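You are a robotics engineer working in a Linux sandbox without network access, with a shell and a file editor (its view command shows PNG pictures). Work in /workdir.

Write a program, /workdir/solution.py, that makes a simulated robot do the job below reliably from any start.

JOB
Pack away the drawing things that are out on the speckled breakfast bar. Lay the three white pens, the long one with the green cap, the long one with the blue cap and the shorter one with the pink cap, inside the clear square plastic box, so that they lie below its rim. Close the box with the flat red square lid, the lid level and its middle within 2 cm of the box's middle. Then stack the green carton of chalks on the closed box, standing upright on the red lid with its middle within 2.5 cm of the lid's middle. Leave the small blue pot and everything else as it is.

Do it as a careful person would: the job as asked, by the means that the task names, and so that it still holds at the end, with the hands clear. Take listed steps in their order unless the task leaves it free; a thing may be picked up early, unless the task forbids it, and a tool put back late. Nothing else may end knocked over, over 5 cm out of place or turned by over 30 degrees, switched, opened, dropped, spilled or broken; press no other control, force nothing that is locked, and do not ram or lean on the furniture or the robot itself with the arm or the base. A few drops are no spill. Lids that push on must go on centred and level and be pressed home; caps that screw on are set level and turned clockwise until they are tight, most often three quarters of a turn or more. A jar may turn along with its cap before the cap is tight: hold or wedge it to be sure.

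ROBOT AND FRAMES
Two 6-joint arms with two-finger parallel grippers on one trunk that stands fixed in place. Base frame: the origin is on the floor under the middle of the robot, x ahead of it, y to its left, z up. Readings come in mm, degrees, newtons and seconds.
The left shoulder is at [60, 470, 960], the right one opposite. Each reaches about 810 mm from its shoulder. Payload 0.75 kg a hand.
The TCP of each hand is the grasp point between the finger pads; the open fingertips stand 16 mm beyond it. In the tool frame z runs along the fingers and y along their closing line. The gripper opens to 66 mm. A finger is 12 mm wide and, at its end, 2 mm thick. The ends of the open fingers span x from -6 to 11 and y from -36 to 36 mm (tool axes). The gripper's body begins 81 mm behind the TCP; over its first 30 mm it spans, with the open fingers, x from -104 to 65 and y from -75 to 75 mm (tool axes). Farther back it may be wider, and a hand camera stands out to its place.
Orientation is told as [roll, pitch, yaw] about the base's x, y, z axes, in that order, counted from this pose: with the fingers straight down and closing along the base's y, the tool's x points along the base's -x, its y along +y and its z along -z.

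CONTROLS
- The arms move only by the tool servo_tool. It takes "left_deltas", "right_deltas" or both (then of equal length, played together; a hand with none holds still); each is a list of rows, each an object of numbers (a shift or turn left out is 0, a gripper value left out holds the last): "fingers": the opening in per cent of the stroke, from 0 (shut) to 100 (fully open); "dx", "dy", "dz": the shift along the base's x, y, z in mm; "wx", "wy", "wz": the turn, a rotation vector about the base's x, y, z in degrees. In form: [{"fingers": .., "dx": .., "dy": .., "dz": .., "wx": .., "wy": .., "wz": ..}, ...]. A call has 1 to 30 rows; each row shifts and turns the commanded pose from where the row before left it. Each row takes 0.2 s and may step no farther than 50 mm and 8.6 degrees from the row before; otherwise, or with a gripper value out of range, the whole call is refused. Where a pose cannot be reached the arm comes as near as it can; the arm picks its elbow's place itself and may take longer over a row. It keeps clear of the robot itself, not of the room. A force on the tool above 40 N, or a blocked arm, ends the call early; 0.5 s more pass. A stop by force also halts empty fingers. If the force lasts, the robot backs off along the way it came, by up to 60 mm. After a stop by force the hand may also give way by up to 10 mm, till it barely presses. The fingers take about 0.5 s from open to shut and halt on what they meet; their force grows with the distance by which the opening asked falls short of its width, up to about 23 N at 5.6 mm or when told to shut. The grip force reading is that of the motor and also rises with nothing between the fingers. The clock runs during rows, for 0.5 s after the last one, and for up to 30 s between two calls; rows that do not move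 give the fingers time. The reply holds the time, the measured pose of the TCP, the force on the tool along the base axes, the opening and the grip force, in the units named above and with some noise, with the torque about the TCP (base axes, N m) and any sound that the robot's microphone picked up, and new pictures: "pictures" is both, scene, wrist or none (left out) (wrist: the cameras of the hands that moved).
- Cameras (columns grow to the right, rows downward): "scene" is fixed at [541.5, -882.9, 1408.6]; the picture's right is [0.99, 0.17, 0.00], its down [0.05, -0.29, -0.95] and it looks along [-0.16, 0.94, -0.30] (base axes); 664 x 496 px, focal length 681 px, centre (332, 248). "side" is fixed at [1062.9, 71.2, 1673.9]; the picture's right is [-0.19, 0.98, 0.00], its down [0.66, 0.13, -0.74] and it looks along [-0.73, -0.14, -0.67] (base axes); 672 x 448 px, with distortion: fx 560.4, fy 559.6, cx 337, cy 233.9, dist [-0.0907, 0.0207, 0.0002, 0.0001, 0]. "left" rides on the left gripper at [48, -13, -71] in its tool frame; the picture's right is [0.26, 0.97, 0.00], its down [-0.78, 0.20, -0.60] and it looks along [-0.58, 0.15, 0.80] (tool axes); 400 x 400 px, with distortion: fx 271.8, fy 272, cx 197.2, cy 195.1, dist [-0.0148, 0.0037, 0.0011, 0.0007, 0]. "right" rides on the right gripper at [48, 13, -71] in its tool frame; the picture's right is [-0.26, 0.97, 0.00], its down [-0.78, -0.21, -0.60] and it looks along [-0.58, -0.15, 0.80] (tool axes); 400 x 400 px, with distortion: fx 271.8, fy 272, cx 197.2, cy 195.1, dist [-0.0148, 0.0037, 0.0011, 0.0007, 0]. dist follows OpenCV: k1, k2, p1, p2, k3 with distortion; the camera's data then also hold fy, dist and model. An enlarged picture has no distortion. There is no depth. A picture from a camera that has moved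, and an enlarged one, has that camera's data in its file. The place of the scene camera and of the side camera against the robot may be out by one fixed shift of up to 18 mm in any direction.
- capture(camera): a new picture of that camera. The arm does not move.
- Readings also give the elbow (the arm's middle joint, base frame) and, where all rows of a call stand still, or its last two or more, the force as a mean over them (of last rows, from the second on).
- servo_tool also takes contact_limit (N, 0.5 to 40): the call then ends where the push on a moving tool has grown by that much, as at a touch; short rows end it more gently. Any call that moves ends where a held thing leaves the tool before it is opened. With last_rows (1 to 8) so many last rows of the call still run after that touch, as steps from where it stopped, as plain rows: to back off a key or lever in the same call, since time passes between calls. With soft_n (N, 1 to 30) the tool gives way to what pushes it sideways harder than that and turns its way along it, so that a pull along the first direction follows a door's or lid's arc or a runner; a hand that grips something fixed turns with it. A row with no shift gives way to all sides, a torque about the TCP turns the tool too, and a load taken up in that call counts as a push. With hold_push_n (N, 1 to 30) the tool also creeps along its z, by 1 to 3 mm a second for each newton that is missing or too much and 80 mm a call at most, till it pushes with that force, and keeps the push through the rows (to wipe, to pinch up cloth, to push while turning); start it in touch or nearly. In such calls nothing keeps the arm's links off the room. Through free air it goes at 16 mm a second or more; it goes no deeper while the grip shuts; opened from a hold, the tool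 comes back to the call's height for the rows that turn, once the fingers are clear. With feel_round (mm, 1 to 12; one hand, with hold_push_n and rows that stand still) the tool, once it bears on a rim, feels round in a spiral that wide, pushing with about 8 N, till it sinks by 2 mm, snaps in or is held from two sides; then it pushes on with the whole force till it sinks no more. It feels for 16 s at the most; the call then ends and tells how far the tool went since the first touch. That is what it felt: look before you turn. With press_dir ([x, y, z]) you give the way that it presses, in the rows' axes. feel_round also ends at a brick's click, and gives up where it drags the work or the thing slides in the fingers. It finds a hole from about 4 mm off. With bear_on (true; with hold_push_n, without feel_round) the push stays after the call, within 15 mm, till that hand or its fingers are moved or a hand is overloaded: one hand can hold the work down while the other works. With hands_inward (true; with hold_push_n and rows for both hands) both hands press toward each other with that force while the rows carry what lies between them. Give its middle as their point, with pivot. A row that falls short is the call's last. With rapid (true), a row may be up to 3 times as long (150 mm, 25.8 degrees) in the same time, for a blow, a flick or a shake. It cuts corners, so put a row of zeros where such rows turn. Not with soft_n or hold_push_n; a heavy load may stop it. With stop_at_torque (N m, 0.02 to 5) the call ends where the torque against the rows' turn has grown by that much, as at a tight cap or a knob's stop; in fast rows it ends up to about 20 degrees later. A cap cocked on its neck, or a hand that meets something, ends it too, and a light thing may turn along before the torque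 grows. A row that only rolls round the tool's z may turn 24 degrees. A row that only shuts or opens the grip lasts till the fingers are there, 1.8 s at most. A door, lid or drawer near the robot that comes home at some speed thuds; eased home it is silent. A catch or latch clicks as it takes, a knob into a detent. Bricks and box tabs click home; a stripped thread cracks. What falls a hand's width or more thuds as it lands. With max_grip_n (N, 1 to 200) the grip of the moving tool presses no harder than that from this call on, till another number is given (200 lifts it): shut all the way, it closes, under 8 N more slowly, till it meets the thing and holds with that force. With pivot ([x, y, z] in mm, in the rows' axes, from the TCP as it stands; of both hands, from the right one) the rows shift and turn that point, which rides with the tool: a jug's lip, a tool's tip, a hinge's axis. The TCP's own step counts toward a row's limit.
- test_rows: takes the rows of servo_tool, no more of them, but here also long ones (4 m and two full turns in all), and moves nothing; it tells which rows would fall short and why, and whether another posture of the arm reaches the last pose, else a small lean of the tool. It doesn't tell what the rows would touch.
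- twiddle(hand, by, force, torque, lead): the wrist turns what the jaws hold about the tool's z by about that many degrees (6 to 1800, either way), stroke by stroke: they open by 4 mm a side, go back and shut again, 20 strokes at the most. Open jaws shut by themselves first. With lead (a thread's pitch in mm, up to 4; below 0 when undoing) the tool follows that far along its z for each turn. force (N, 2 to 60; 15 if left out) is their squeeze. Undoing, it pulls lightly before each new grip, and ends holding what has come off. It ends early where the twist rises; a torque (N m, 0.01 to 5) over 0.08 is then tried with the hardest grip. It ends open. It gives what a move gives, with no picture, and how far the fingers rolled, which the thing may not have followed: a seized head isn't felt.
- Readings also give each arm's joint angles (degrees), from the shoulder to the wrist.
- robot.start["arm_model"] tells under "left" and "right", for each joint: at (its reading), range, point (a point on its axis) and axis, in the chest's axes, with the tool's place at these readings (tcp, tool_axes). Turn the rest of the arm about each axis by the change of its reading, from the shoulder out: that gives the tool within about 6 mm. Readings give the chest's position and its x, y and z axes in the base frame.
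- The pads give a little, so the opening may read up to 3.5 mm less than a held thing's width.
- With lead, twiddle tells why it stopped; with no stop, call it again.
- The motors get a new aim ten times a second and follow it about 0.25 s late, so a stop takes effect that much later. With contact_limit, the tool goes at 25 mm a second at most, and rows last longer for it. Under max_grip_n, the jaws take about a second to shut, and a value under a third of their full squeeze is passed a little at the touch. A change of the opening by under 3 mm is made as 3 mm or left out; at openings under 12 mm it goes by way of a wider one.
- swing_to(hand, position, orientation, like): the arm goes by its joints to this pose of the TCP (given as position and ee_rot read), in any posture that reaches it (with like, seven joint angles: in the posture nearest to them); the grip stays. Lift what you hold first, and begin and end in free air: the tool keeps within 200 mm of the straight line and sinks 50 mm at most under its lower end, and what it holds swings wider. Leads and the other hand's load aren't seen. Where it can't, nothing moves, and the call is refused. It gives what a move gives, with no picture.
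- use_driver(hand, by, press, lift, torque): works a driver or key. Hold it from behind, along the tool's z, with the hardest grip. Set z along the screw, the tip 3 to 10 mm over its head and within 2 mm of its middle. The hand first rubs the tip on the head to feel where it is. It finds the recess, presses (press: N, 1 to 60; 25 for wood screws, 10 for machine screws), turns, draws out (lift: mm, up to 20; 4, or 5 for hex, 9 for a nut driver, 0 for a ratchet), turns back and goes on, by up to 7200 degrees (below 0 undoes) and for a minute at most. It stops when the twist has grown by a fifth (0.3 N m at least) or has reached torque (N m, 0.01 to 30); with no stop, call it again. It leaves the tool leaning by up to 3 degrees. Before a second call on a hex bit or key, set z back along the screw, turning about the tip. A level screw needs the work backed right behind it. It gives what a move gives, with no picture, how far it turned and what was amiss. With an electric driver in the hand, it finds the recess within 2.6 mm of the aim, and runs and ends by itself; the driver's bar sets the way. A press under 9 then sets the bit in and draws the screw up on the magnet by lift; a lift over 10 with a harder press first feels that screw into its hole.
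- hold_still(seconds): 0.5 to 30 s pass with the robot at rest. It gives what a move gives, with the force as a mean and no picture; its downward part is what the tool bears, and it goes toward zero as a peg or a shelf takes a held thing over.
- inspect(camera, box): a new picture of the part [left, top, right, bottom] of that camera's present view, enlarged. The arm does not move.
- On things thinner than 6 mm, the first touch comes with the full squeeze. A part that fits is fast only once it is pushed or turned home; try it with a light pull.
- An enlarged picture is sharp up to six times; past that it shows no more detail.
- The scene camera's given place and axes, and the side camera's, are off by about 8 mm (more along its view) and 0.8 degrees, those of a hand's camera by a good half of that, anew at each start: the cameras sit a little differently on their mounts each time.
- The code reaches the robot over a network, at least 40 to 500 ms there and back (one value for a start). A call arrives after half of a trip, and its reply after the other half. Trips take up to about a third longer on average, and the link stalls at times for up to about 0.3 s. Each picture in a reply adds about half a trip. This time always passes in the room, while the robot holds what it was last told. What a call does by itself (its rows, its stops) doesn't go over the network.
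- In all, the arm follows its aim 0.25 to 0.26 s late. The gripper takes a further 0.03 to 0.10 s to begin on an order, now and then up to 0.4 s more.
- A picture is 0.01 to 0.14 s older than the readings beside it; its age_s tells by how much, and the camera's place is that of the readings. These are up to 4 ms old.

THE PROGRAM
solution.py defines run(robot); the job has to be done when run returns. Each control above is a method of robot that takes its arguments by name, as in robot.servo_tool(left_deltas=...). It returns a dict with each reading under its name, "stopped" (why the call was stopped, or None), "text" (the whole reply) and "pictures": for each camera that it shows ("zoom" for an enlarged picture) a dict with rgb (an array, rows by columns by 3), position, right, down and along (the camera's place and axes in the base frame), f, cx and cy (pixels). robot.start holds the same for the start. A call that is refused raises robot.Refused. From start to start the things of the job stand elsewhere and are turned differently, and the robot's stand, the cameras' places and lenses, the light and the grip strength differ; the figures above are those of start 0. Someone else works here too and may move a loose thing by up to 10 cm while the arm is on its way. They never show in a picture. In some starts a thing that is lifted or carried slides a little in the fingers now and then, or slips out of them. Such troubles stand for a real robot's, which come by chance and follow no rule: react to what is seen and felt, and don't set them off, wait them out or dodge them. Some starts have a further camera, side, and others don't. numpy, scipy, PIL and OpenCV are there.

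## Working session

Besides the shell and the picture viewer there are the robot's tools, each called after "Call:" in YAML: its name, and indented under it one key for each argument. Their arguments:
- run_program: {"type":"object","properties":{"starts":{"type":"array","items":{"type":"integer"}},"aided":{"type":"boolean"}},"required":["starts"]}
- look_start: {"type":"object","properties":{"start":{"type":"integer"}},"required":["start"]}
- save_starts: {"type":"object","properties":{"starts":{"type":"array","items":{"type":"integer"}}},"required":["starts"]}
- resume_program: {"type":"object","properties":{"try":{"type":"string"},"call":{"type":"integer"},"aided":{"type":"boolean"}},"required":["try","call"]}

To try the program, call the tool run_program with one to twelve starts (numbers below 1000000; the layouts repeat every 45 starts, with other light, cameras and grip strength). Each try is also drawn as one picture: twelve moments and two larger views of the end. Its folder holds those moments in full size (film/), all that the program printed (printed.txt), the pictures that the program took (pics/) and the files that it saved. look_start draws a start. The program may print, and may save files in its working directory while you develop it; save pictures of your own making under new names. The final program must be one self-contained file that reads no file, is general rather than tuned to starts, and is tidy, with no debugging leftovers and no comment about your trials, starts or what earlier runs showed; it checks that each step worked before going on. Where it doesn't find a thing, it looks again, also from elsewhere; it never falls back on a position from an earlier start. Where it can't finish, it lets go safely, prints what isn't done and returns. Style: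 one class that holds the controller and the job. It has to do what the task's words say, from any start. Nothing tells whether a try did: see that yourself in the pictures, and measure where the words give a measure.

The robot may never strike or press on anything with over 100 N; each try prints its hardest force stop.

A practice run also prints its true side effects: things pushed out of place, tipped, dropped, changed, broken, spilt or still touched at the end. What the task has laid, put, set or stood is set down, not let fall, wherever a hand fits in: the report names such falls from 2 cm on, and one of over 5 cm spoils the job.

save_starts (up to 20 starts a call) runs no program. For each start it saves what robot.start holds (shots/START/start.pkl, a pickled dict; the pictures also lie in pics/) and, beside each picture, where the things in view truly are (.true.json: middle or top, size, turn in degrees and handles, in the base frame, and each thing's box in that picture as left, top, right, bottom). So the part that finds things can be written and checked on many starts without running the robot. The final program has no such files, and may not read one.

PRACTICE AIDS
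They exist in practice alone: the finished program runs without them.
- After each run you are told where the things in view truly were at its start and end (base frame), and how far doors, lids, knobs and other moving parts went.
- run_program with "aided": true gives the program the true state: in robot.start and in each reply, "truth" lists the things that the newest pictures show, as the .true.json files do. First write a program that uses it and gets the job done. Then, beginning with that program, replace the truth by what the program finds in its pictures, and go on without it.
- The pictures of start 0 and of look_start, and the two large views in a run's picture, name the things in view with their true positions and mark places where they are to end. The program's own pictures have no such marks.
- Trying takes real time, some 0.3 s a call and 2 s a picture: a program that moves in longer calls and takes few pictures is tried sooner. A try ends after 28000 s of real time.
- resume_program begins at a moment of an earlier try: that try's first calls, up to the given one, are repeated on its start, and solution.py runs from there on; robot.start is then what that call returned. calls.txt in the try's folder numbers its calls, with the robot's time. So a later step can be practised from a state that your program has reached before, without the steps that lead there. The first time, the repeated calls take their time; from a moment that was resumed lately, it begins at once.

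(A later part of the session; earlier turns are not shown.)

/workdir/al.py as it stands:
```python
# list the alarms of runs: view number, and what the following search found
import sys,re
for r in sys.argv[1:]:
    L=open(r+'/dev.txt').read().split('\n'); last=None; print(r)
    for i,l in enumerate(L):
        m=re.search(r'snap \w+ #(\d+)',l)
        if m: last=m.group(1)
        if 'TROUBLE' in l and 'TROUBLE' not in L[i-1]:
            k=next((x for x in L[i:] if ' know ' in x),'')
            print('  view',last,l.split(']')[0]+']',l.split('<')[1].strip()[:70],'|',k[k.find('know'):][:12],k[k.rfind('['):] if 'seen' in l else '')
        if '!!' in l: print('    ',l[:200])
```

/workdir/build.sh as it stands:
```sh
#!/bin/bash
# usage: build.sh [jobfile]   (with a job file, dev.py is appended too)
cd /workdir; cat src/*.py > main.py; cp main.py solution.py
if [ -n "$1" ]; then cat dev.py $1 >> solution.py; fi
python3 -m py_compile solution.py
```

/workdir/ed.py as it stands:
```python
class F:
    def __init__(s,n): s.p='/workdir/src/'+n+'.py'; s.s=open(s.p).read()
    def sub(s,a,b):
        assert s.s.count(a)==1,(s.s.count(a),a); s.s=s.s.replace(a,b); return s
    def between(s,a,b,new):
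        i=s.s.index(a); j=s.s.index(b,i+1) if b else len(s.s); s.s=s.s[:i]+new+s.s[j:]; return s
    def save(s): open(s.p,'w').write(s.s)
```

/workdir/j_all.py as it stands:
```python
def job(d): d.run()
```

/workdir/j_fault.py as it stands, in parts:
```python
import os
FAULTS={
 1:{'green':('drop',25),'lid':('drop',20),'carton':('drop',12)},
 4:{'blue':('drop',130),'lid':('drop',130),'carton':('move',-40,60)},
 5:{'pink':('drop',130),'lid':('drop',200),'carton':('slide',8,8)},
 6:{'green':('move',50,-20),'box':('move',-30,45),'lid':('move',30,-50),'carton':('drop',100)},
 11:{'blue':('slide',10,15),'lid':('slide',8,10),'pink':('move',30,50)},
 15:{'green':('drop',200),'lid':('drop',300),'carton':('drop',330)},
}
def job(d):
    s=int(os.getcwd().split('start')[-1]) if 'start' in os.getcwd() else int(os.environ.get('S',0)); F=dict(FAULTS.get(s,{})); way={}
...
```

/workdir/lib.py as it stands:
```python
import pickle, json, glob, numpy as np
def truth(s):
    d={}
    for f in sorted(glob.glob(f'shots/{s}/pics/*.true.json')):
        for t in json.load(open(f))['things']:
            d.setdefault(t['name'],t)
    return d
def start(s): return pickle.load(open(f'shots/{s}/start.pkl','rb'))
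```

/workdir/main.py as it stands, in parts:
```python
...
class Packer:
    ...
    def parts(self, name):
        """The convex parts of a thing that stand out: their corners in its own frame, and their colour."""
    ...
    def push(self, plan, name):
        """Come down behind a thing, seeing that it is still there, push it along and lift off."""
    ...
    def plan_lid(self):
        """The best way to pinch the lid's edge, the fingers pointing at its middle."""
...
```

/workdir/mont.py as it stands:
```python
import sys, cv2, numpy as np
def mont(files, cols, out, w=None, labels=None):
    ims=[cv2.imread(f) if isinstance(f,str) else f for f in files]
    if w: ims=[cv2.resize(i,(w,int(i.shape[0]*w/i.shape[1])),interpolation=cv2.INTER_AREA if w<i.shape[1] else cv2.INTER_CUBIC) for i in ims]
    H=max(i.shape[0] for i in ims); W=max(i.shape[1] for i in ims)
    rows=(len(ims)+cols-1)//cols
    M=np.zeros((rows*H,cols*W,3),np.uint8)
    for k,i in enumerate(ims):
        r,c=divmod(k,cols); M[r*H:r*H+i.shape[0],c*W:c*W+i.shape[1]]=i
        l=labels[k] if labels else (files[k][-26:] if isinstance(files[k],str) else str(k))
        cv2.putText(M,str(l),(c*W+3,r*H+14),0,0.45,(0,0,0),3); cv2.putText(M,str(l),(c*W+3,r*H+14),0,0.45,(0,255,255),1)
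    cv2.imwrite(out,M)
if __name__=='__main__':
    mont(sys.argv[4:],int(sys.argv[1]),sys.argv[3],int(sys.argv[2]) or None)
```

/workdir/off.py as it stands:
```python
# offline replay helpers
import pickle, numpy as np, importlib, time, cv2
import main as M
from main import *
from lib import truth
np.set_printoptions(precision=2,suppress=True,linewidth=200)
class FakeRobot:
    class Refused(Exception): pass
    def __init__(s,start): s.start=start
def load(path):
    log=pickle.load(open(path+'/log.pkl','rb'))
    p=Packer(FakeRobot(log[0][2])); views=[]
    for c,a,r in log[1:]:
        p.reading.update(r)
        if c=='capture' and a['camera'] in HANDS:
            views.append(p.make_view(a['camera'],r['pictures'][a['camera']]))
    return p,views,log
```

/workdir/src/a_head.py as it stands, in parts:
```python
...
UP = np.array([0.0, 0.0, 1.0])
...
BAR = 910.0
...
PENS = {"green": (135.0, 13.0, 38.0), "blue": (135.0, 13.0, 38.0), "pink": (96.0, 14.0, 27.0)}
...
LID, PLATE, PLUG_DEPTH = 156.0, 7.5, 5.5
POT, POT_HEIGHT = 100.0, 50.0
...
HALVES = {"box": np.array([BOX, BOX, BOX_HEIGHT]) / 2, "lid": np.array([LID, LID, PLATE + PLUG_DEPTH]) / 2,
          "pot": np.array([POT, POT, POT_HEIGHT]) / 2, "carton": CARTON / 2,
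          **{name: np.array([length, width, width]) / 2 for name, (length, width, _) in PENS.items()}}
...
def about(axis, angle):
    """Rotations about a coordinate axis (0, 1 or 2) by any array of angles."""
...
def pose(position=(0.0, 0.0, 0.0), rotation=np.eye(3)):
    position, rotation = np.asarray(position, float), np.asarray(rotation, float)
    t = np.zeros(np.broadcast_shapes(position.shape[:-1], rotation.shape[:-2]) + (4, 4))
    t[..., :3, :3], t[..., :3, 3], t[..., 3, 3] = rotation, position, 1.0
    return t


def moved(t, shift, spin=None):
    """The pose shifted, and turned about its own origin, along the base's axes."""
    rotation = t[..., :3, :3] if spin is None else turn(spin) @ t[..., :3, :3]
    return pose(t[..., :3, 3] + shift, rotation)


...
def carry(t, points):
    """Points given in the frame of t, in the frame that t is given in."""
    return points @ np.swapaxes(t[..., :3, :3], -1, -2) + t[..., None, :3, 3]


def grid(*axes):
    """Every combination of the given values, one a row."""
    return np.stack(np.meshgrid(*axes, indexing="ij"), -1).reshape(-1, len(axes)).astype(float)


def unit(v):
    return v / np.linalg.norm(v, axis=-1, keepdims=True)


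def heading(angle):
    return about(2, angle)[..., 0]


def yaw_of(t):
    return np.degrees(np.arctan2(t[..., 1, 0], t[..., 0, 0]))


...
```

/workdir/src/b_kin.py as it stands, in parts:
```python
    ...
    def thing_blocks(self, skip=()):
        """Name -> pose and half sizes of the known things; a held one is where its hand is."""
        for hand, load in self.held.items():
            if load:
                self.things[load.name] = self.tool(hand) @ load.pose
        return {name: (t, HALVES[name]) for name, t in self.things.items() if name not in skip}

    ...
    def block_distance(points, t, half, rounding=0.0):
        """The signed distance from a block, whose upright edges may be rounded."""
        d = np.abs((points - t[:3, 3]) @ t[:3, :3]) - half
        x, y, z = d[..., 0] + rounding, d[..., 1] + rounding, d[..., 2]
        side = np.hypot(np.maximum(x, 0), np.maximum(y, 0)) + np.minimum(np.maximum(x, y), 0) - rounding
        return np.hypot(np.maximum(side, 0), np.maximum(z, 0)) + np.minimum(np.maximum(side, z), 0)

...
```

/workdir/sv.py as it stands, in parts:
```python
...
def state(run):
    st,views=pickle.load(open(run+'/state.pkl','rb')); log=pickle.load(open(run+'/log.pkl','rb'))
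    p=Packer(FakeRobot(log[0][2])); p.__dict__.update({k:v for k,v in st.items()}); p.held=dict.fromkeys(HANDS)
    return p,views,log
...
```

Call:
run_program:
  starts: [91,92,93,97,98,99]
  aided: true

```text
start 91: the program ran to its end; ended at 465 s after 209 calls; force stops 0; side effects: none; picture: runs/017_start91/film.png
truly, at the start (base frame, mm): green felt pen middle [312.0, 20.0, 916.0], turned 90.0 degrees; food box middle [386.0, 158.0, 945.0], turned -11.0 degrees; blue felt pen middle [312.0, 270.0, 916.0], turned 90.0 degrees; pink marker pen middle [500.0, 102.0, 917.0], turned 0.0 degrees; food box lid middle [400.0, -100.0, 966.0], turned 0.0 degrees; chalks box middle [582.0, 112.0, 1000.0], turned 0.0 degrees; dumpling press lever middle [380.0, -589.0, 1023.0], turned to 105.0 degrees (shut 0.0, open 105.0); lettuce heart middle [514.0, -524.0, 942.0], turned 0.0 degrees; lettuce heart middle [521.0, -466.0, 940.0], turned 3.0 degrees; dumpling press middle [380.0, -692.0, 935.0], turned 0.0 degrees; salad board middle [515.0, -490.0, 915.0], turned 0.0 degrees; snack pot middle [400.0, -100.0, 935.0], turned 0.0 degrees; filled dumpling wrapper middle [550.0, -655.0, 931.0], turned 0.0 degrees; blue-sprig dumpling plate middle [550.0, -690.0, 919.0], turned 86.0 degrees; filled dumpling wrapper middle [550.0, -725.0, 931.0], turned 0.0 degrees
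truly, at the end (base frame, mm): green felt pen middle [347.0, 165.0, 920.0], turned 124.0 degrees; food box middle [347.0, 165.0, 945.0], turned -11.0 degrees; blue felt pen middle [354.0, 157.0, 932.0], turned -146.0 degrees; pink marker pen middle [363.0, 140.0, 942.0], turned -45.0 degrees; food box lid middle [346.0, 162.0, 981.0], turned -11.0 degrees; chalks box middle [345.0, 158.0, 1078.0], turned 20.0 degrees; dumpling press lever middle [380.0, -589.0, 1023.0], turned to 105.0 degrees (shut 0.0, open 105.0); lettuce heart middle [521.0, -466.0, 940.0], turned 3.0 degrees; lettuce heart middle [514.0, -524.0, 942.0], turned 0.0 degrees; salad board middle [515.0, -490.0, 915.0], turned 0.0 degrees; dumpling press middle [380.0, -692.0, 935.0], turned 0.0 degrees; snack pot middle [400.0, -100.0, 935.0], turned 0.0 degrees
truly, parts that move: dumpling press lever turns from 0 (shut) to 105 (open) degrees: 105 at the start, 105 to 105 on the way, 105 at the end; near bar stool seat turns from -180 (shut) to 180 (open) degrees: -0 at the start, -0 to -0 on the way, -0 at the end
The pens are in the box, the lid is on and the carton stands on it.

start 92: the program ran to its end; ended at 471 s after 202 calls; force stops 0; side effects: none; picture: runs/017_start92/film.png
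truly, at the start (base frame, mm): green felt pen middle [312.0, -180.0, 916.0], turned 90.0 degrees; food box middle [333.0, -30.0, 945.0], turned -178.0 degrees; blue felt pen middle [312.0, 70.0, 916.0], turned 90.0 degrees; pink marker pen middle [500.0, -98.0, 917.0], turned 0.0 degrees; food box lid middle [400.0, -300.0, 966.0], turned 0.0 degrees; chalks box middle [690.0, -179.0, 1000.0], turned 0.0 degrees; snack pot middle [400.0, -300.0, 935.0], turned 0.0 degrees; bunch of chrysanthemums middle [690.0, -431.0, 1142.0], turned 0.0 degrees; tall glass vase middle [700.0, -440.0, 1027.0], turned 0.0 degrees
truly, at the end (base frame, mm): green felt pen middle [335.0, -27.0, 920.0], turned 46.0 degrees; food box middle [333.0, -30.0, 945.0], turned -178.0 degrees; blue felt pen middle [339.0, -28.0, 933.0], turned 142.0 degrees; pink marker pen middle [275.0, -47.0, 921.0], turned 5.0 degrees; food box lid middle [333.0, -31.0, 981.0], turned 2.0 degrees; chalks box middle [333.0, -31.0, 1078.0], turned -11.0 degrees; snack pot middle [400.0, -300.0, 935.0], turned 0.0 degrees
truly, parts that move: near bar stool seat turns from -180 (shut) to 180 (open) degrees: -0 at the start, -0 to -0 on the way, -0 at the end
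The pens are in the box, the lid is on and the carton stands on it.

start 93: the program ran to its end; ended at 414 s after 185 calls; force stops 0; side effects: none; picture: runs/017_start93/film.png
truly, at the start (base frame, mm): green felt pen middle [312.0, -230.0, 916.0], turned 90.0 degrees; food box middle [336.0, -118.0, 945.0], turned 167.0 degrees; blue felt pen middle [312.0, 20.0, 916.0], turned 90.0 degrees; pink marker pen middle [500.0, -148.0, 917.0], turned 0.0 degrees; food box lid middle [400.0, -350.0, 966.0], turned 0.0 degrees; chalks box middle [570.0, -238.0, 1000.0], turned 0.0 degrees; snack pot middle [400.0, -350.0, 935.0], turned 0.0 degrees; bunch of chrysanthemums middle [690.0, -481.0, 1142.0], turned 0.0 degrees; tall glass vase middle [700.0, -490.0, 1027.0], turned 0.0 degrees
truly, at the end (base frame, mm): green felt pen middle [336.0, -119.0, 920.0], turned 119.0 degrees; food box middle [336.0, -118.0, 945.0], turned 167.0 degrees; blue felt pen middle [331.0, -104.0, 931.0], turned 22.0 degrees; pink marker pen middle [356.0, -105.0, 933.0], turned 31.0 degrees; food box lid middle [338.0, -120.0, 981.0], turned -13.0 degrees; chalks box middle [337.0, -118.0, 1078.0], turned 30.0 degrees; snack pot middle [400.0, -350.0, 935.0], turned 0.0 degrees
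truly, parts that move: near bar stool seat turns from -180 (shut) to 180 (open) degrees: -0 at the start, -0 to -0 on the way, -0 at the end
The pens are in the box, the lid is on and the carton stands on it.

start 97: the program ran to its end; ended at 441 s after 206 calls; force stops 0; side effects: none; picture: runs/017_start97/film.png
truly, at the start (base frame, mm): green felt pen middle [362.0, 70.0, 916.0], turned 90.0 degrees; food box middle [431.0, 180.0, 945.0], turned -167.0 degrees; blue felt pen middle [362.0, 320.0, 916.0], turned 90.0 degrees; pink marker pen middle [550.0, 152.0, 917.0], turned 0.0 degrees; food box lid middle [450.0, -50.0, 966.0], turned 0.0 degrees; chalks box middle [643.0, 191.0, 1000.0], turned 0.0 degrees; dumpling press lever middle [430.0, -539.0, 1023.0], turned to 105.0 degrees (shut 0.0, open 105.0); dumpling press middle [430.0, -642.0, 935.0], turned 0.0 degrees; lettuce heart middle [564.0, -474.0, 942.0], turned 0.0 degrees; lettuce heart middle [571.0, -416.0, 940.0], turned 3.0 degrees; salad board middle [565.0, -440.0, 915.0], turned 0.0 degrees; filled dumpling wrapper middle [600.0, -605.0, 931.0], turned 0.0 degrees; snack pot middle [450.0, -50.0, 935.0], turned 0.0 degrees; blue-sprig dumpling plate middle [600.0, -640.0, 919.0], turned 86.0 degrees; filled dumpling wrapper middle [600.0, -675.0, 931.0], turned 0.0 degrees
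truly, at the end (base frame, mm): green felt pen middle [420.0, 219.0, 920.0], turned 149.0 degrees; food box middle [422.0, 219.0, 945.0], turned -167.0 degrees; blue felt pen middle [434.0, 207.0, 931.0], turned -129.0 degrees; pink marker pen middle [406.0, 198.0, 933.0], turned -122.0 degrees; food box lid middle [423.0, 221.0, 981.0], turned 13.0 degrees; chalks box middle [422.0, 221.0, 1078.0], turned 30.0 degrees; dumpling press lever middle [430.0, -539.0, 1023.0], turned to 105.0 degrees (shut 0.0, open 105.0); dumpling press middle [430.0, -642.0, 935.0], turned 0.0 degrees; lettuce heart middle [564.0, -474.0, 942.0], turned 0.0 degrees; lettuce heart middle [571.0, -416.0, 940.0], turned 3.0 degrees; salad board middle [565.0, -440.0, 915.0], turned 0.0 degrees
truly, parts that move: dumpling press lever turns from 0 (shut) to 105 (open) degrees: 105 at the start, 105 to 105 on the way, 105 at the end; near bar stool seat turns from -180 (shut) to 180 (open) degrees: -0 at the start, -0 to -0 on the way, -0 at the end
The pens are in the box, the lid is on and the carton stands on it.

start 98: the program ran to its end; ended at 394 s after 201 calls; force stops 0; side effects: none; picture: runs/017_start98/film.png
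truly, at the start (base frame, mm): green felt pen middle [362.0, -230.0, 916.0], turned 90.0 degrees; food box middle [428.0, -110.0, 945.0], turned -160.0 degrees; blue felt pen middle [362.0, 20.0, 916.0], turned 90.0 degrees; pink marker pen middle [550.0, -148.0, 917.0], turned 0.0 degrees; food box lid middle [450.0, -350.0, 966.0], turned 0.0 degrees; chalks box middle [709.0, -223.0, 1000.0], turned 0.0 degrees; snack pot middle [450.0, -350.0, 935.0], turned 0.0 degrees
truly, at the end (base frame, mm): green felt pen middle [429.0, -108.0, 920.0], turned 155.0 degrees; food box middle [428.0, -110.0, 945.0], turned -160.0 degrees; blue felt pen middle [428.0, -113.0, 933.0], turned 69.0 degrees; pink marker pen middle [478.0, -85.0, 928.0], turned 32.0 degrees; food box lid middle [428.0, -110.0, 981.0], turned 20.0 degrees; chalks box middle [426.0, -110.0, 1078.0], turned -9.0 degrees; snack pot middle [450.0, -350.0, 935.0], turned 0.0 degrees
truly, parts that move: near bar stool seat turns from -180 (shut) to 180 (open) degrees: -0 at the start, -0 to -0 on the way, -0 at the end
Trouble: not seen where expected: the pink pen.
The pens are in the box, the lid is on and the carton stands on it.

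start 99: the program ran to its end; ended at 439 s after 192 calls; force stops 0; side effects: none; picture: runs/017_start99/film.png
truly, at the start (base frame, mm): green felt pen middle [312.0, -180.0, 916.0], turned 90.0 degrees; food box middle [356.0, -54.0, 945.0], turned -36.0 degrees; blue felt pen middle [312.0, 70.0, 916.0], turned 90.0 degrees; pink marker pen middle [500.0, -98.0, 917.0], turned 0.0 degrees; food box lid middle [400.0, -300.0, 966.0], turned 0.0 degrees; chalks box middle [679.0, -126.0, 1000.0], turned 0.0 degrees; snack pot middle [400.0, -300.0, 935.0], turned 0.0 degrees
truly, at the end (base frame, mm): green felt pen middle [354.0, -52.0, 920.0], turned 101.0 degrees; food box middle [356.0, -54.0, 945.0], turned -36.0 degrees; blue felt pen middle [359.0, -51.0, 935.0], turned -166.0 degrees; pink marker pen middle [364.0, -98.0, 937.0], turned 102.0 degrees; food box lid middle [356.0, -53.0, 981.0], turned 54.0 degrees; chalks box middle [354.0, -51.0, 1078.0], turned -19.0 degrees; snack pot middle [400.0, -300.0, 935.0], turned 0.0 degrees; dumpling press lever middle [380.0, -789.0, 1023.0], turned to 105.0 degrees (shut 0.0, open 105.0)
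truly, parts that move: near bar stool seat turns from -180 (shut) to 180 (open) degrees: -0 at the start, -0 to -0 on the way, -0 at the end; dumpling press lever turns from 0 (shut) to 105 (open) degrees: 105 at the start, 105 to 105 on the way, 105 at the end
The pens are in the box, the lid is on and the carton stands on it.
```

```bash
cd /workdir && python3 al.py runs/017_* && python3 slip.py runs/017_*; cat > t_rel.py <<'EOF'
# true height of each pen at release and at rest, from aided logs
from sv import *
for run in sys.argv[1:]:
    log=pickle.load(open(run+'/log.pkl','rb')); out=[]
    for n in ('green felt pen','blue felt pen','pink marker pen'):
        seq=[(i,t) for i,(c,a,r) in enumerate(log) for t in r.get('truth') or [] if t['name']==n]
        i,t=seq[-1]; out.append('%s top %.0f tilt %.0f'%(n[:5],t['foot_top_z'][1],90-t['tilt']))
    print(run[5:],' | '.join(out))
EOF
python3 t_rel.py runs/014_* runs/015_* runs/017_*
```

```text
runs/017_start91
runs/017_start92
runs/017_start93
runs/017_start97
runs/017_start98
  view 30 [85 t171 w410] review TROUBLE not seen where expected: the pink pen | know pink [  [ 0.   0.7 -0.  -0.  -0.   0.2]
runs/017_start99
017_start91 green 2/0 2/0; blue 1/1 2/1; pink 1/0 1/0 4/16 4/16 4/16; lid 5/1 4/0 3/1 3/0; carton 2/1 1/1 JUMPS []
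017_start92 green 1/0 1/0; blue 2/0 2/1; pink 3/0 2/0 48/18; lid 5/2 2/0 1/1 1/1; carton 2/0 3/1 JUMPS []
017_start93 green 2/1 2/1; blue 2/0 3/0; pink 2/0 3/0; lid 7/1 5/0 2/0 1/0; carton 5/1 2/2 JUMPS []
017_start97 green 1/0 2/0; blue 1/1 2/0; pink 2/0 1/0; lid 4/1 2/1 2/0 3/1; carton 2/1 1/1 JUMPS []
017_start98 green 3/1 2/0; blue 1/0 1/0; pink 2/0 2/0; lid 4/1 3/0 2/0 1/0; carton 2/1 2/1 JUMPS []
017_start99 green 1/0 1/0; blue 2/0 3/0; pink 3/0 2/0 22/18; lid 3/2 4/1 4/1 3/1; carton 2/1 2/1 JUMPS []
014_start16 green top 927 tilt 0 | blue  top 952 tilt 11 | pink  top 951 tilt 1
014_start17 green top 927 tilt 0 | blue  top 927 tilt 0 | pink  top 943 tilt -8
014_start18 green top 927 tilt 0 | blue  top 951 tilt -11 | pink  top 927 tilt 0
014_start19 green top 927 tilt 0 | blue  top 954 tilt 12 | pink  top 950 tilt -1
014_start21 green top 927 tilt 0 | blue  top 952 tilt 11 | pink  top 940 tilt 0
014_start22 green top 927 tilt 0 | blue  top 950 tilt 10 | pink  top 943 tilt 9
015_start24 green top 927 tilt 0 | blue  top 939 tilt 0 | pink  top 943 tilt 9
015_start25 green top 927 tilt 0 | blue  top 927 tilt 0 | pink  top 944 tilt -9
015_start26 green top 927 tilt 0 | blue  top 939 tilt 0 | pink  top 940 tilt 0
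015_start27 green top 927 tilt 0 | blue  top 951 tilt 10 | pink  top 927 tilt 0
015_start28 green top 927 tilt 0 | blue  top 939 tilt 0 | pink  top 943 tilt 8
015_start49 green top 927 tilt 0 | blue  top 927 tilt 0 | pink  top 940 tilt 0
017_start91 green top 927 tilt 0 | blue  top 950 tilt -10 | pink  top 951 tilt -2
017_start92 green top 927 tilt 0 | blue  top 939 tilt 0 | pink  top 927 tilt 0
017_start93 green top 927 tilt 0 | blue  top 949 tilt -9 | pink  top 940 tilt 0
017_start97 green top 927 tilt 0 | blue  top 948 tilt -9 | pink  top 940 tilt 0
017_start98 green top 927 tilt 0 | blue  top 939 tilt 0 | pink  top 943 tilt -8
017_start99 green top 927 tilt 0 | blue  top 955 tilt -12 | pink  top 946 tilt 0
```

```bash
cd /workdir && awk '/> pack_pen pink/,/> close_box/' runs/017_start98/dev.txt | cut -c1-150 | head -40; python3 sv.py runs/017_start98 28 29 30 31
```

```text
[77 t161 w386]  > pack_pen pink
[77 t161 w386]   > plan_pen pink
[77 t161 w387]   < plan_pen merit 8.6 right
[77 t161 w387]   > take
[78 t165 w395]    > verify pink right
[79 t165 w396]     snap right #28 True [-1.1  0.1 -0.  -0.   0.2  0.2] q [ 24  44  39  21  90 -64]
[79 t165 w396]     > review pink
[79 t165 w396]      know pink [ 545.5 -149.5  917. ] yaw 89.6 tilt 0.0 [-0.  -1.6 -0.  -0.   0.   0.6]
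[79 t165 w396]     < review True
[80 t167 w399]    gap right 27.0 -> 26.9 0.1
[81 t169 w402]    settle right [-0.3  0.2 -1.  -0.4  0.4 -0.4] -> [-0.3  0.2 -1.  -0.4  0.4 -0.4] 0
[82 t169 w404]    snap right #29 True [-1.1  0.  -0.1 -0.   0.2  0.2] q [ 24  43  44  21  86 -66]
[82 t169 w404]    > review pink
[82 t169 w404]     know pink [ 545.7 -149.4  917. ] yaw 89.5 tilt 0.0 [ 0.1  0.1 -0.  -0.   0.  -0.2]
[82 t169 w404]    < review True
[84 t171 w409]    settle right [-0.7 -0.5 -2.6 -0.1  0.3 -0. ] -> [ 0.2 -0.1  0.7  0.1  0.   0.1] 1
[85 t171 w410]    snap right #30 True [-0.8  0.4  0.1  0.   0.2  0.3] q [ 25  44  47  20  83 -66]
[85 t171 w410]    > review pink
[85 t171 w410]    < review TROUBLE not seen where expected: the pink pen
[85 t171 w410]   < take TROUBLE not seen where expected: the pink pen
[85 t171 w410]  < pack_pen TROUBLE not seen where expected: the pink pen
[86 t174 w415]  > search pink
[88 t181 w429]   gap right 66.0 -> 66.0 0.0
[89 t181 w430]   snap right #31 True [ 0.5 -0.  -0.5  0.   0.2  0. ] q [  38    8   62   -2   77 -163]
[91 t184 w438]   snap right #32 True [-0.5  0.2  0.3 -0.1  0.2 -0.1] q [  58   27   30  -32  102 -140]
[91 t184 w439]   know pink [ 545.7 -148.7  917. ] yaw 89.6 tilt 0.0 [ 0.   0.7 -0.  -0.  -0.   0.2]
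[91 t184 w439]   > cap_in_box pink
[91 t184 w439]   < cap_in_box False
[91 t184 w439]   > cap_in_box pink
[91 t184 w439]   < cap_in_box False
[91 t184 w440]   know pink [ 545.7 -148.7  917. ] yaw 89.7 tilt 0.0 [-0.  0. -0.  0. -0.  0.]
[93 t188 w451]   snap right #33 True [-0.3  0.4  0.1 -0.   0.2 -0.1] q [  48   25   56  -36   76 -130]
[93 t188 w452]   know pink [ 545.8 -148.6  917. ] yaw 89.5 tilt 0.0 [ 0.1  0.  -0.  -0.   0.  -0.2]
[93 t188 w452]  > pack_pen pink
[93 t188 w452]   > plan_pen pink
[93 t188 w452]   < plan_pen merit 9.3 right
[93 t188 w452]   > take
[95 t200 w482]    > verify pink right
[96 t200 w483]     snap right #34 True [-0.8  1.1  0.2  0.   0.  -0. ] q [ 27  32  58   9  75 114]
[96 t200 w483]     > review pink
```

View /workdir/v/sv.png

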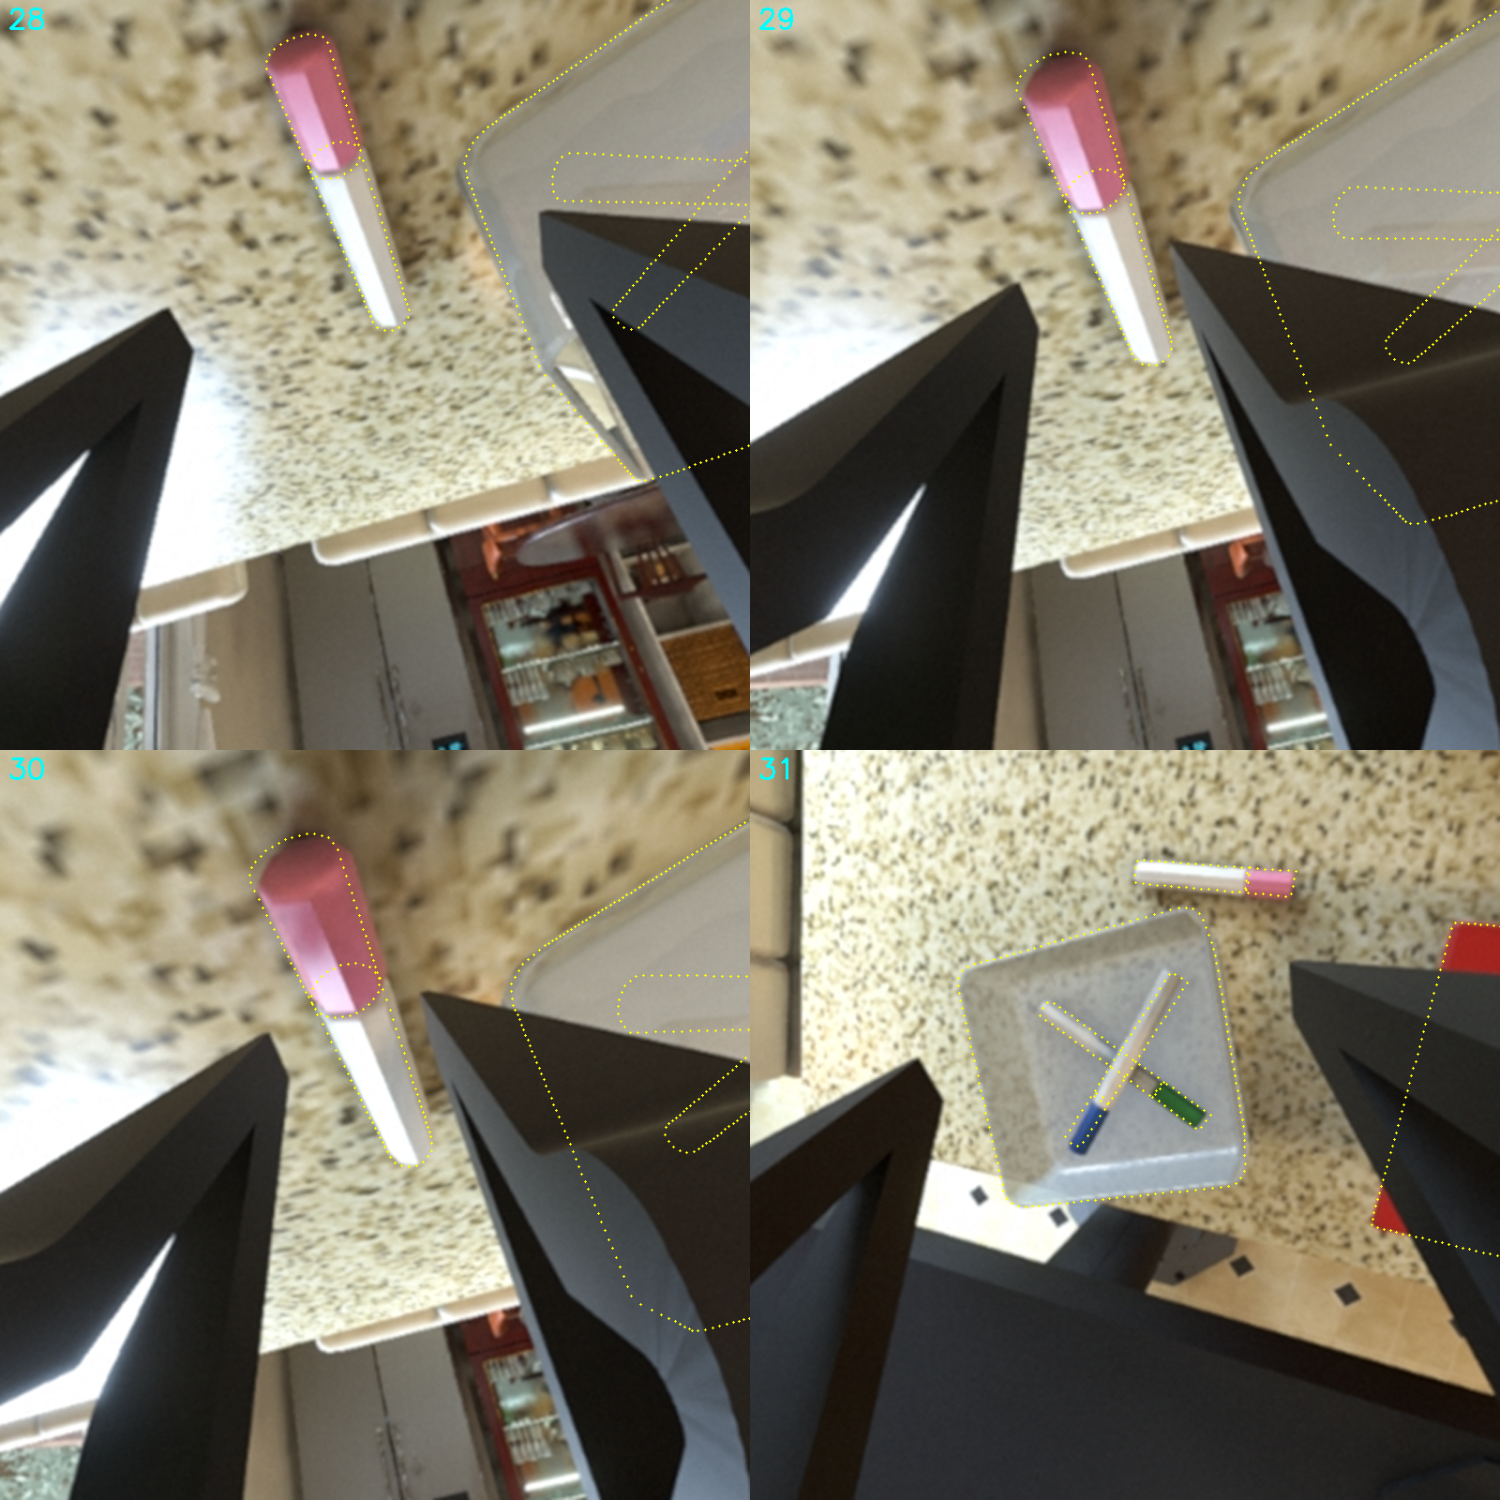

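```bash
cd /workdir && cat t_plan.py | head -30; cat > t_tmp.py <<'EOF'
from sv import *
import time
for run in ('runs/017_start98','runs/017_start91'):
    p,views,log=state(run)
    th=dict(views[20][2]); p.packed=set(PENS); p.lost=set()
    for n in PENS: th[n]=moved(th['box'],[0,0,-25])
    print(run,'edge',p.edge,'pot',th['pot'][:2,3],'box',th['box'][:2,3])
    for yaw in (0,20,45):
        row=[]
        for d in (20,35,50,65,80,100,130):
            p.things=dict(th); y=th['pot'][1,3]+(-170 if th['pot'][1,3]>-200 else 60)
            if th['pot'][1,3]<=-200: p.things['pot']=moved(th['pot'],[200,0,0]); y=th['pot'][1,3]
            p.things['lid']=pose([p.edge+d,y,BAR+6.5],about(2,yaw))
            pl=p.plan_lid(); row.append('%d:%s'%(d,'%.1f'%pl.merit if pl else '-'))
        print(' yaw',yaw,' '.join(row))
EOF
timeout 550 python3 t_tmp.py; grep -n "know lid" runs/013_start5/dev.txt | tail -2;  grep -n "know box" runs/013_start5/dev.txt | tail -1; grep -n "know lid" runs/013_start6/dev.txt | head -12; grep -n "know lid" runs/013_start4/dev.txt | head -12
```

```text
from off import *
import sys
from lib import start
NAMES={'lid':'food box lid','carton':'chalks box','box':'food box','green':'green felt pen','blue':'blue felt pen','pink':'pink marker pen'}
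def world(s):
    p=Packer(FakeRobot(start(s))); T=truth(s); L=np.array(T['food box lid']['centre'],float)
    for n,d,yaw in (('lid',(0,0),0),('pot',(0,0),0),('green',(-88,120),0),('blue',(-88,370),0),('pink',(100,202),90)):
        p.things[n]=pose([L[0]+d[0],L[1]+d[1],BAR+HALVES[n][2]+50*(n=='lid')],about(2,yaw))
    for n in ('box','carton'): p.things[n]=pose([*T[NAMES[n]]['centre'][:2],BAR+HALVES[n][2]],about(2,T[NAMES[n]]['yaw']))
    p.edge=L[0]-135; p.fence_in(); return p
def desc(p,plan,**o):
    if not plan: return 'NONE'
    g=p.things[plan.load.name]@np.linalg.inv(plan.load.pose); q=p.joints_for(plan.hand,g)
    return f"{plan.hand[0]} m{plan.merit:.1f} g{plan.gap:.0f} z{np.round(g[:3,2],2)} c{p.clearance(plan.hand,q,plan.gap,[plan.load.name],alone=True,**o)[0]:.0f} q{np.round(q).astype(int)}"
if __name__=='__main__':
  for s in map(int,sys.argv[1:]):
    p=world(s); out=[]
    for n in PENS:
        t=time.time(); plan=p.plan_pen(n); o=f'{s} {n} {desc(p,plan,low=True)}'
        if plan:
            g=p.things[n]@np.linalg.inv(plan.load.pose); pl=p.pen_place(plan.hand,plan.load,p.joints_for(plan.hand,g)); t_=pl.tool@plan.load.pose
            rel=np.linalg.inv(p.things['box'])@t_; o+=f' | place m{pl.merit:.1f} yaw {yaw_of(rel):.0f} {np.round(rel[:3,3])} pitch {57.3*rel[2,0]:.0f}'
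            p.things[n]=pose([*t_[:2,3],920],about(2,yaw_of(t_))); p.packed.add(n)
        if not plan or plan.merit<7 or len(sys.argv)<4: print(o,'%.1fs'%(time.time()-t))
runs/017_start98 edge 318.0 pot [ 442.87 -350.66] box [ 423.22 -109.7 ]
 yaw 0 20:11.1 35:11.1 50:7.6 65:- 80:- 100:- 130:-
 yaw 20 20:12.3 35:6.4 50:6.5 65:-4.4 80:- 100:- 130:-
 yaw 45 20:14.2 35:11.9 50:3.3 65:-12.3 80:- 100:- 130:-
runs/017_start91 edge 266.0 pot [ 394.07 -103.36] box [380.78 154.85]
 yaw 0 20:11.0 35:11.0 50:6.0 65:- 80:- 100:- 130:-
 yaw 20 20:10.8 35:10.9 50:10.8 65:-3.3 80:- 100:- 130:-
 yaw 45 20:11.8 35:11.0 50:7.9 65:-5.0 80:- 100:- 130:-
246:[168 t386 w1017]   know lid [ 397.1 -159.7  919.7] yaw 7.3 tilt 0.9 [-16.9 -26.8 -87.8  -0.4   1.4   4.7]
248:[170 t390 w1031]   know lid [ 397.6 -159.9  919.1] yaw 7.5 tilt 0.7 [ 0.5 -0.2 -0.6  0.2 -0.5  0.2]
385:[235 t566 w1432]     know box [411.4   1.5 945. ] yaw 5.1 tilt 0.0 [ 0.3 -0.3 -0.  -0.   0.   0.2]
18:[35 t69 w168]   know lid [ 403.4 -299.7  966. ] yaw 0.3 tilt 0.2 
201:[136 t308 w809]   know lid [ 289.  -348.3  918.8] yaw 5.9 tilt 0.7 [-144.3    1.4  -47.1    0.1    0.8    5.6]
203:[138 t312 w820]   know lid [ 288.3 -348.7  921.4] yaw 6.2 tilt 1.7 [-0.7 -0.5  2.6  1.5  0.3  0.3]
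220:[147 t334 w886]       know lid [ 288.3 -344.7  921.4] yaw 5.9 tilt 1.7 [ 0.   4.  -0.  -0.  -0.  -0.3]
226:[150 t337 w893]      know lid [ 288.3 -344.7  921.4] yaw 5.9 tilt 1.7 [ 0.  0. -0. -0.  0.  0.]
231:[152 t339 w899]      know lid [ 288.  -344.7  921.4] yaw 6.1 tilt 1.7 [-0.4 -0.   0.  -0.  -0.   0.1]
236:[155 t341 w907]      know lid [ 287.8 -344.7  921.4] yaw 6.2 tilt 1.7 [-0.2  0.   0.  -0.  -0.   0.1]
264:[171 t373 w1006]     know lid [337.1 -33.3 986. ] yaw 81.4 tilt 2.7 [ 0.9 -0.4  0.3  3.6  1.  89.8]
266:[175 t386 w1042]     know lid [337.  -33.8 985.2] yaw 81.6 tilt 2.2 [-0.  -0.4 -0.8 -0.2 -0.5  0.3]
272:[178 t391 w1053]     know lid [336.2 -34.2 985.2] yaw 81.7 tilt 2.2 [-0.8 -0.4 -0.   0.  -0.   0.1]
284:[191 t409 w1102]    know lid [364.2 -38.1 981.6] yaw 81.7 tilt 0.2 [ 1.7 -0.5  0.6  0.2 -0.   0.2]
287:[193 t415 w1115]    know lid [364.1 -38.  981.5] yaw 81.8 tilt 0.4 [-0.1  0.  -0.1 -0.4 -0.2  0.1]
18:[36 t73 w176]   know lid [ 397.3 -247.8  966.3] yaw 89.9 tilt 0.2 
236:[165 t356 w923]       know lid [ 397.2 -247.8  966.3] yaw 90.0 tilt 0.2 [-0.1 -0.  -0.   0.   0.   0. ]
242:[168 t360 w930]      know lid [ 397.2 -247.8  966.3] yaw 90.0 tilt 0.2 [-0.   0.1 -0.   0.   0.   0. ]
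247:[170 t361 w936]      know lid [ 397.1 -247.8  966.3] yaw 90.0 tilt 0.2 [-0.1 -0.  -0.   0.   0.  -0. ]
252:[172 t363 w940]      know lid [ 397.1 -247.8  966.3] yaw 90.0 tilt 0.2 [ 0. -0. -0.  0. -0.  0.]
265:[181 t383 w1006]   know lid [ 283.2 -158.1  991.3] yaw 83.3 tilt 36.6 [-90.7   7.  -13.1 -33.8 -12.5   0.4]
267:[183 t388 w1017]   know lid [ 333.7 -145.7  946.4] yaw 4.0 tilt 23.3 [ 50.5  12.4 -44.9  18.8 -30.3 -74.9]
284:[193 t421 w1084]       know lid [ 333.8 -143.6  946.4] yaw 4.7 tilt 23.3 [ 0.1  2.1  0.  -0.  -0.   0.7]
290:[196 t424 w1090]      know lid [ 333.7 -143.6  946.4] yaw 4.7 tilt 23.3 [-0.   0.   0.  -0.  -0.   0.1]
295:[198 t426 w1093]      know lid [ 333.8 -143.6  946.4] yaw 4.7 tilt 23.3 [ 0.1  0.   0.  -0.  -0.   0. ]
300:[201 t428 w1102]      know lid [ 333.8 -143.6  946.4] yaw 4.7 tilt 23.3 [-0.   0.   0.  -0.  -0.  -0.1]
328:[220 t459 w1182]     know lid [326.5  23.  984.3] yaw 83.3 tilt 1.9 [-0.2  0.5 -1.2  2.4  0.3 90.1]
```

```bash
cd /workdir && cat > /tmp/e4.py <<'EOF'
from ed import F
f=F('e_job')
f.sub('''    def plan_push(self, spot''','''    def room_at(self, name, t):
        """How far a thing would be from the other things if it stood at this pose."""
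        body = carry(t, grid(*[np.linspace(-0.97, 0.97, 9)] * 3) * HALVES[name])
        others = self.thing_blocks([name, *self.packed]).values()
        return min(self.block_distance(body, *block).min() for block in others)

    def plan_push(self, spot''')
f.sub('''        span = np.linspace(-0.97, 0.97, 9)
        body = np.vstack([grid(span, span, span[::4]) * HALVES["box"], self.parts("box")[0][0]])
        others = self.thing_blocks(["box", *self.packed]).values()
''','')
f.sub('all(self.block_distance(carry(goal, body), *block).min() > 10 for block in others)','self.room_at("box", goal) > 11')
f.save()
f=F('f_lid')
f.sub('''    def lay_lid(self):''','''    def slide_lid_forward(self):
        """Slide a lid that lies on the bar toward the front edge, where a finger gets under it; says whether it did."""
        lid, plans = self.things["lid"], []
        for side in heading(np.arange(0, 360, 90)) @ lid[:3, :3].T:
            direction, spot = unit(side * [1, 1, 0]), lid[:3, 3] - LID / 2 * side + HALVES["lid"][2] * UP
            distance = min((lid[0, 3] - self.edge - 38) / max(-direction[0], 0.01), 90)
            room = min(self.room_at("lid", moved(lid, share * distance * direction)) for share in (0.5, 1))
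            if direction[0] < -0.4 and distance > 8 and room > min(self.room_at("lid", lid), 0) - 3:
                plans.append(self.plan_push(spot, direction, distance, 9, skip=["lid"], low=True))
                plans[-1].merit -= 5 * direction[0]
        plan = max(plans, key=lambda plan: plan.merit, default=None)
        if not plan or not np.isfinite(plan.merit):
            return False
        self.push(plan, "lid")
        self.things["lid"] = moved(lid, plan.run - 9 * unit(plan.run))
        return True

    def lay_lid(self):''')
f.sub('''            plan = self.plan_lid()
            if not plan:
''','''            plan, fallen = self.plan_lid(), self.things["lid"][2, 3] < BAR + POT_HEIGHT - 5
            if fallen and (not plan or plan.merit < 0) and self.slide_lid_forward():
                return
            if not plan:
''')
f.save()
EOF
python3 /tmp/e4.py && ./build.sh j_all.py && awk 'length>120 {print FILENAME":"FNR": "$0}' src/*.py; cat t_dist.py | head -40; cat > t_tmp.py <<'EOF'
from sv import *
p,views,log=state('runs/013_start5')
print({n:(t[:3,3].round(),round(yaw_of(t))) for n,t in p.things.items()},p.edge)
p.push=lambda plan,n: print('push',plan.hand,plan.gap,plan.merit,plan.run,plan.start[:3,3],plan.start[:3,2])
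for k in range(3):
    pl=p.plan_lid(); print(pl and pl.merit, p.room_at('lid',p.things['lid']))
    print(p.slide_lid_forward(),p.things['lid'][:3,3])
EOF
python3 t_tmp.py
```

```text
# random displacement of one thing, then the whole plan sequence
from t_plan import *
def surface(p,n,t): return carry(t,grid(*[np.linspace(-h,h,2+int(h/5)) for h in HALVES[n]]))
def displace(p,n,rng):
    for _ in range(200):
        d=rng.uniform(25,100)*heading(rng.uniform(0,360)); grp=['lid','pot'] if n=='lid' else [n]
        new={m:moved(p.things[m],d) for m in grp}
        if new[n][0,3]<p.edge+{'box':62,'lid':60,'carton':50}.get(n,45): continue
        ok=True
        for m in grp:
            P=surface(p,m,new[m])
            for o,t in p.things.items():
                if o not in grp:
                    tt=t.copy(); h=HALVES[o]+[0,0,200]
                    if p.block_distance(P,tt,h).min()<10: ok=False
        if ok: p.things.update(new); return d
def whole(p):
    out=[]; p.push=lambda *a:out.append('push'); p.search=lambda *a:None
    for n in PENS:
        plan=p.plan_pen(n)
        if (not plan or plan.merit<3) and p.make_room(n,plan.merit if plan else -np.inf): plan=p.plan_pen(n)
        out.append(f'{n} '+(f'{plan.merit:.0f}' if plan else 'NONE'))
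        if plan:
            g=p.things[n]@np.linalg.inv(plan.load.pose); pl=p.pen_place(plan.hand,plan.load,p.joints_for(plan.hand,g)); p.things[n]=pl.tool@plan.load.pose
        else: p.things[n]=p.things['box']
        p.note_packed(n)
    plan=p.plan_lid(); out.append('lid '+(f'{plan.merit:.0f}' if plan else 'NONE'))
    if plan:
        g=p.things['lid']@np.linalg.inv(plan.load.pose); pl=p.lid_place(plan.hand,plan.load,p.joints_for(plan.hand,g))
        p.things['lid']=p.pitched(pl.tool,LID_SLOPE-1)@plan.load.pose
        seat=p.seat(); sh=offset(p.things['lid'],seat)[:3]@seat[:3,:3]; ax=np.abs(sh[:2]).argmax(); d=np.sign(sh[ax])*seat[:3,ax]
        pu=p.plan_push(np.r_[(p.things['lid'][:3,3]-LID/2*d)[:2],BAR+BOX_HEIGHT+13],d,abs(sh[ax]),12,skip=['lid'])
        out.append('seat '+(f'{pu.merit:.0f}' if np.isfinite(pu.merit) else 'NONE'))
    p.things['lid']=p.seat()
    plan=p.plan_carton(); out.append('carton '+(f'{plan.merit:.0f}' if plan else 'NONE'))
    return out
def case(k):
    rng=np.random.default_rng(k); s=k%30; p=world(s); n=THINGS[(k//30+k)%6]; d=displace(p,n,rng) if k>=30 else None
    p.fence_in()
    return p,s,n,d
{'lid': (array([ 398., -160.,  919.]), 8), 'carton': (array([ 672., -122., 1000.]), 180), 'box': (array([411.,   1., 945.]), 5), 'green': (array([412.,   1., 919.]), -40), 'blue': (array([420.,  12., 919.]), 50), 'pink': (array([424.,   3., 920.]), 95), 'pot': (array([ 448., -299.,  935.]), 0)} 322.0
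None 5.643073982995958
push right 56.0 19.06508062036653 [-46.48  -6.13  -0.  ] [ 493.05 -147.29  934.  ] [ 0.17  0.02 -0.98]
True [ 360.   -164.85  919.07]
13.84069437654511 7.233244830504262
False [ 360.   -164.85  919.07]
13.84069437654511 7.233244830504262
False [ 360.   -164.85  919.07]
```

```bash
cd /workdir && (timeout 500 python3 t_dist.py 0 30 2>&1 | tail -32); python3 - <<'EOF'
s=open('/workdir/j_fault.py').read()
i=s.index('FAULTS={'); j=s.index('def job')
s=s[:i]+'''FAULTS={
 5:{'lid':('drop',200)},
 15:{'green':('drop',200),'lid':('drop',300)},
 6:{'lid':('move',30,-50),'carton':('move',-20,50)},
 9:{'lid':('drop',160),'blue':('drop',260)},
 17:{'lid':('drop',240),'pink':('drop',200)},
 22:{'lid':('drop',180),'blue':('drop',230)},
}
'''+s[j:]
open('/workdir/j_fault.py','w').write(s)
EOF
./build.sh j_fault.py
```

```text
0 0 lid None green 10, blue 14, pink 12, lid 14, seat 16, carton 15
1 1 carton None green 13, blue 13, push, pink 6, lid 14, seat 16, carton 16
2 2 box None green 13, blue 9, pink 12, lid 14, seat 16, carton 12
3 3 green None green 13, blue 12, pink 12, lid 13, seat 16, carton 17
4 4 blue None green 13, blue 12, push, pink 9, lid 14, seat 15, carton 16
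5 5 pink None green 13, blue 9, pink 9, lid 13, seat 16, carton 15
6 6 lid None green 13, blue 9, pink 13, lid 14, seat 16, carton 15
7 7 carton None green 13, blue 14, push, pink 6, lid 14, seat 16, carton 16
8 8 box None green 13, blue 13, pink 9, lid 13, seat 16, carton 16
9 9 green None green 13, blue 12, pink 12, lid 14, seat 16, carton 15
10 10 blue None green 13, blue 12, pink 12, lid 14, seat 16, carton 15
11 11 pink None green 13, blue 14, push, pink 11, lid 14, seat 16, carton 15
12 12 lid None green 13, blue 13, push, pink 4, lid 13, seat 16, carton 17
13 13 carton None green 13, blue 14, push, pink 12, lid 13, seat 16, carton 16
14 14 box None green 13, blue 12, push, pink 12, lid 14, seat 16, carton 15
15 15 green None green 13, blue 12, pink 9, lid 14, seat 16, carton 15
16 16 blue None green 13, blue 14, pink 5, lid 14, seat 16, carton 16
17 17 pink None green 12, blue 14, pink 12, lid 14, seat 16, carton 15
18 18 lid None green 13, blue 12, pink 12, lid 14, seat 16, carton 15
19 19 carton None green 13, blue 14, pink 4, lid 14, seat 16, carton 14
20 20 box None green 12, blue 14, pink 10, lid 14, seat 16, carton 11
21 21 green None green 13, blue 12, pink 10, lid 14, seat 16, carton 12
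22 22 blue None green 11, blue 14, pink 9, lid 14, seat 16, carton 14
23 23 pink None green 13, blue 13, pink 5, lid 14, seat 16, carton 16
24 24 lid None green 13, blue 13, push, pink 9, lid 14, seat 16, carton 16
25 25 carton None green 11, blue 14, pink 11, lid 14, seat 15, carton 10
26 26 box None green 13, blue 11, pink 12, lid 14, seat 16, carton 16
27 27 green None green 13, blue 9, pink 14, lid 13, seat 16, carton 17
28 28 blue None green 13, blue 11, pink 12, lid 14, seat 16, carton 14
29 29 pink None green 13, blue 12, pink 12, lid 13, seat 16, carton 15
```

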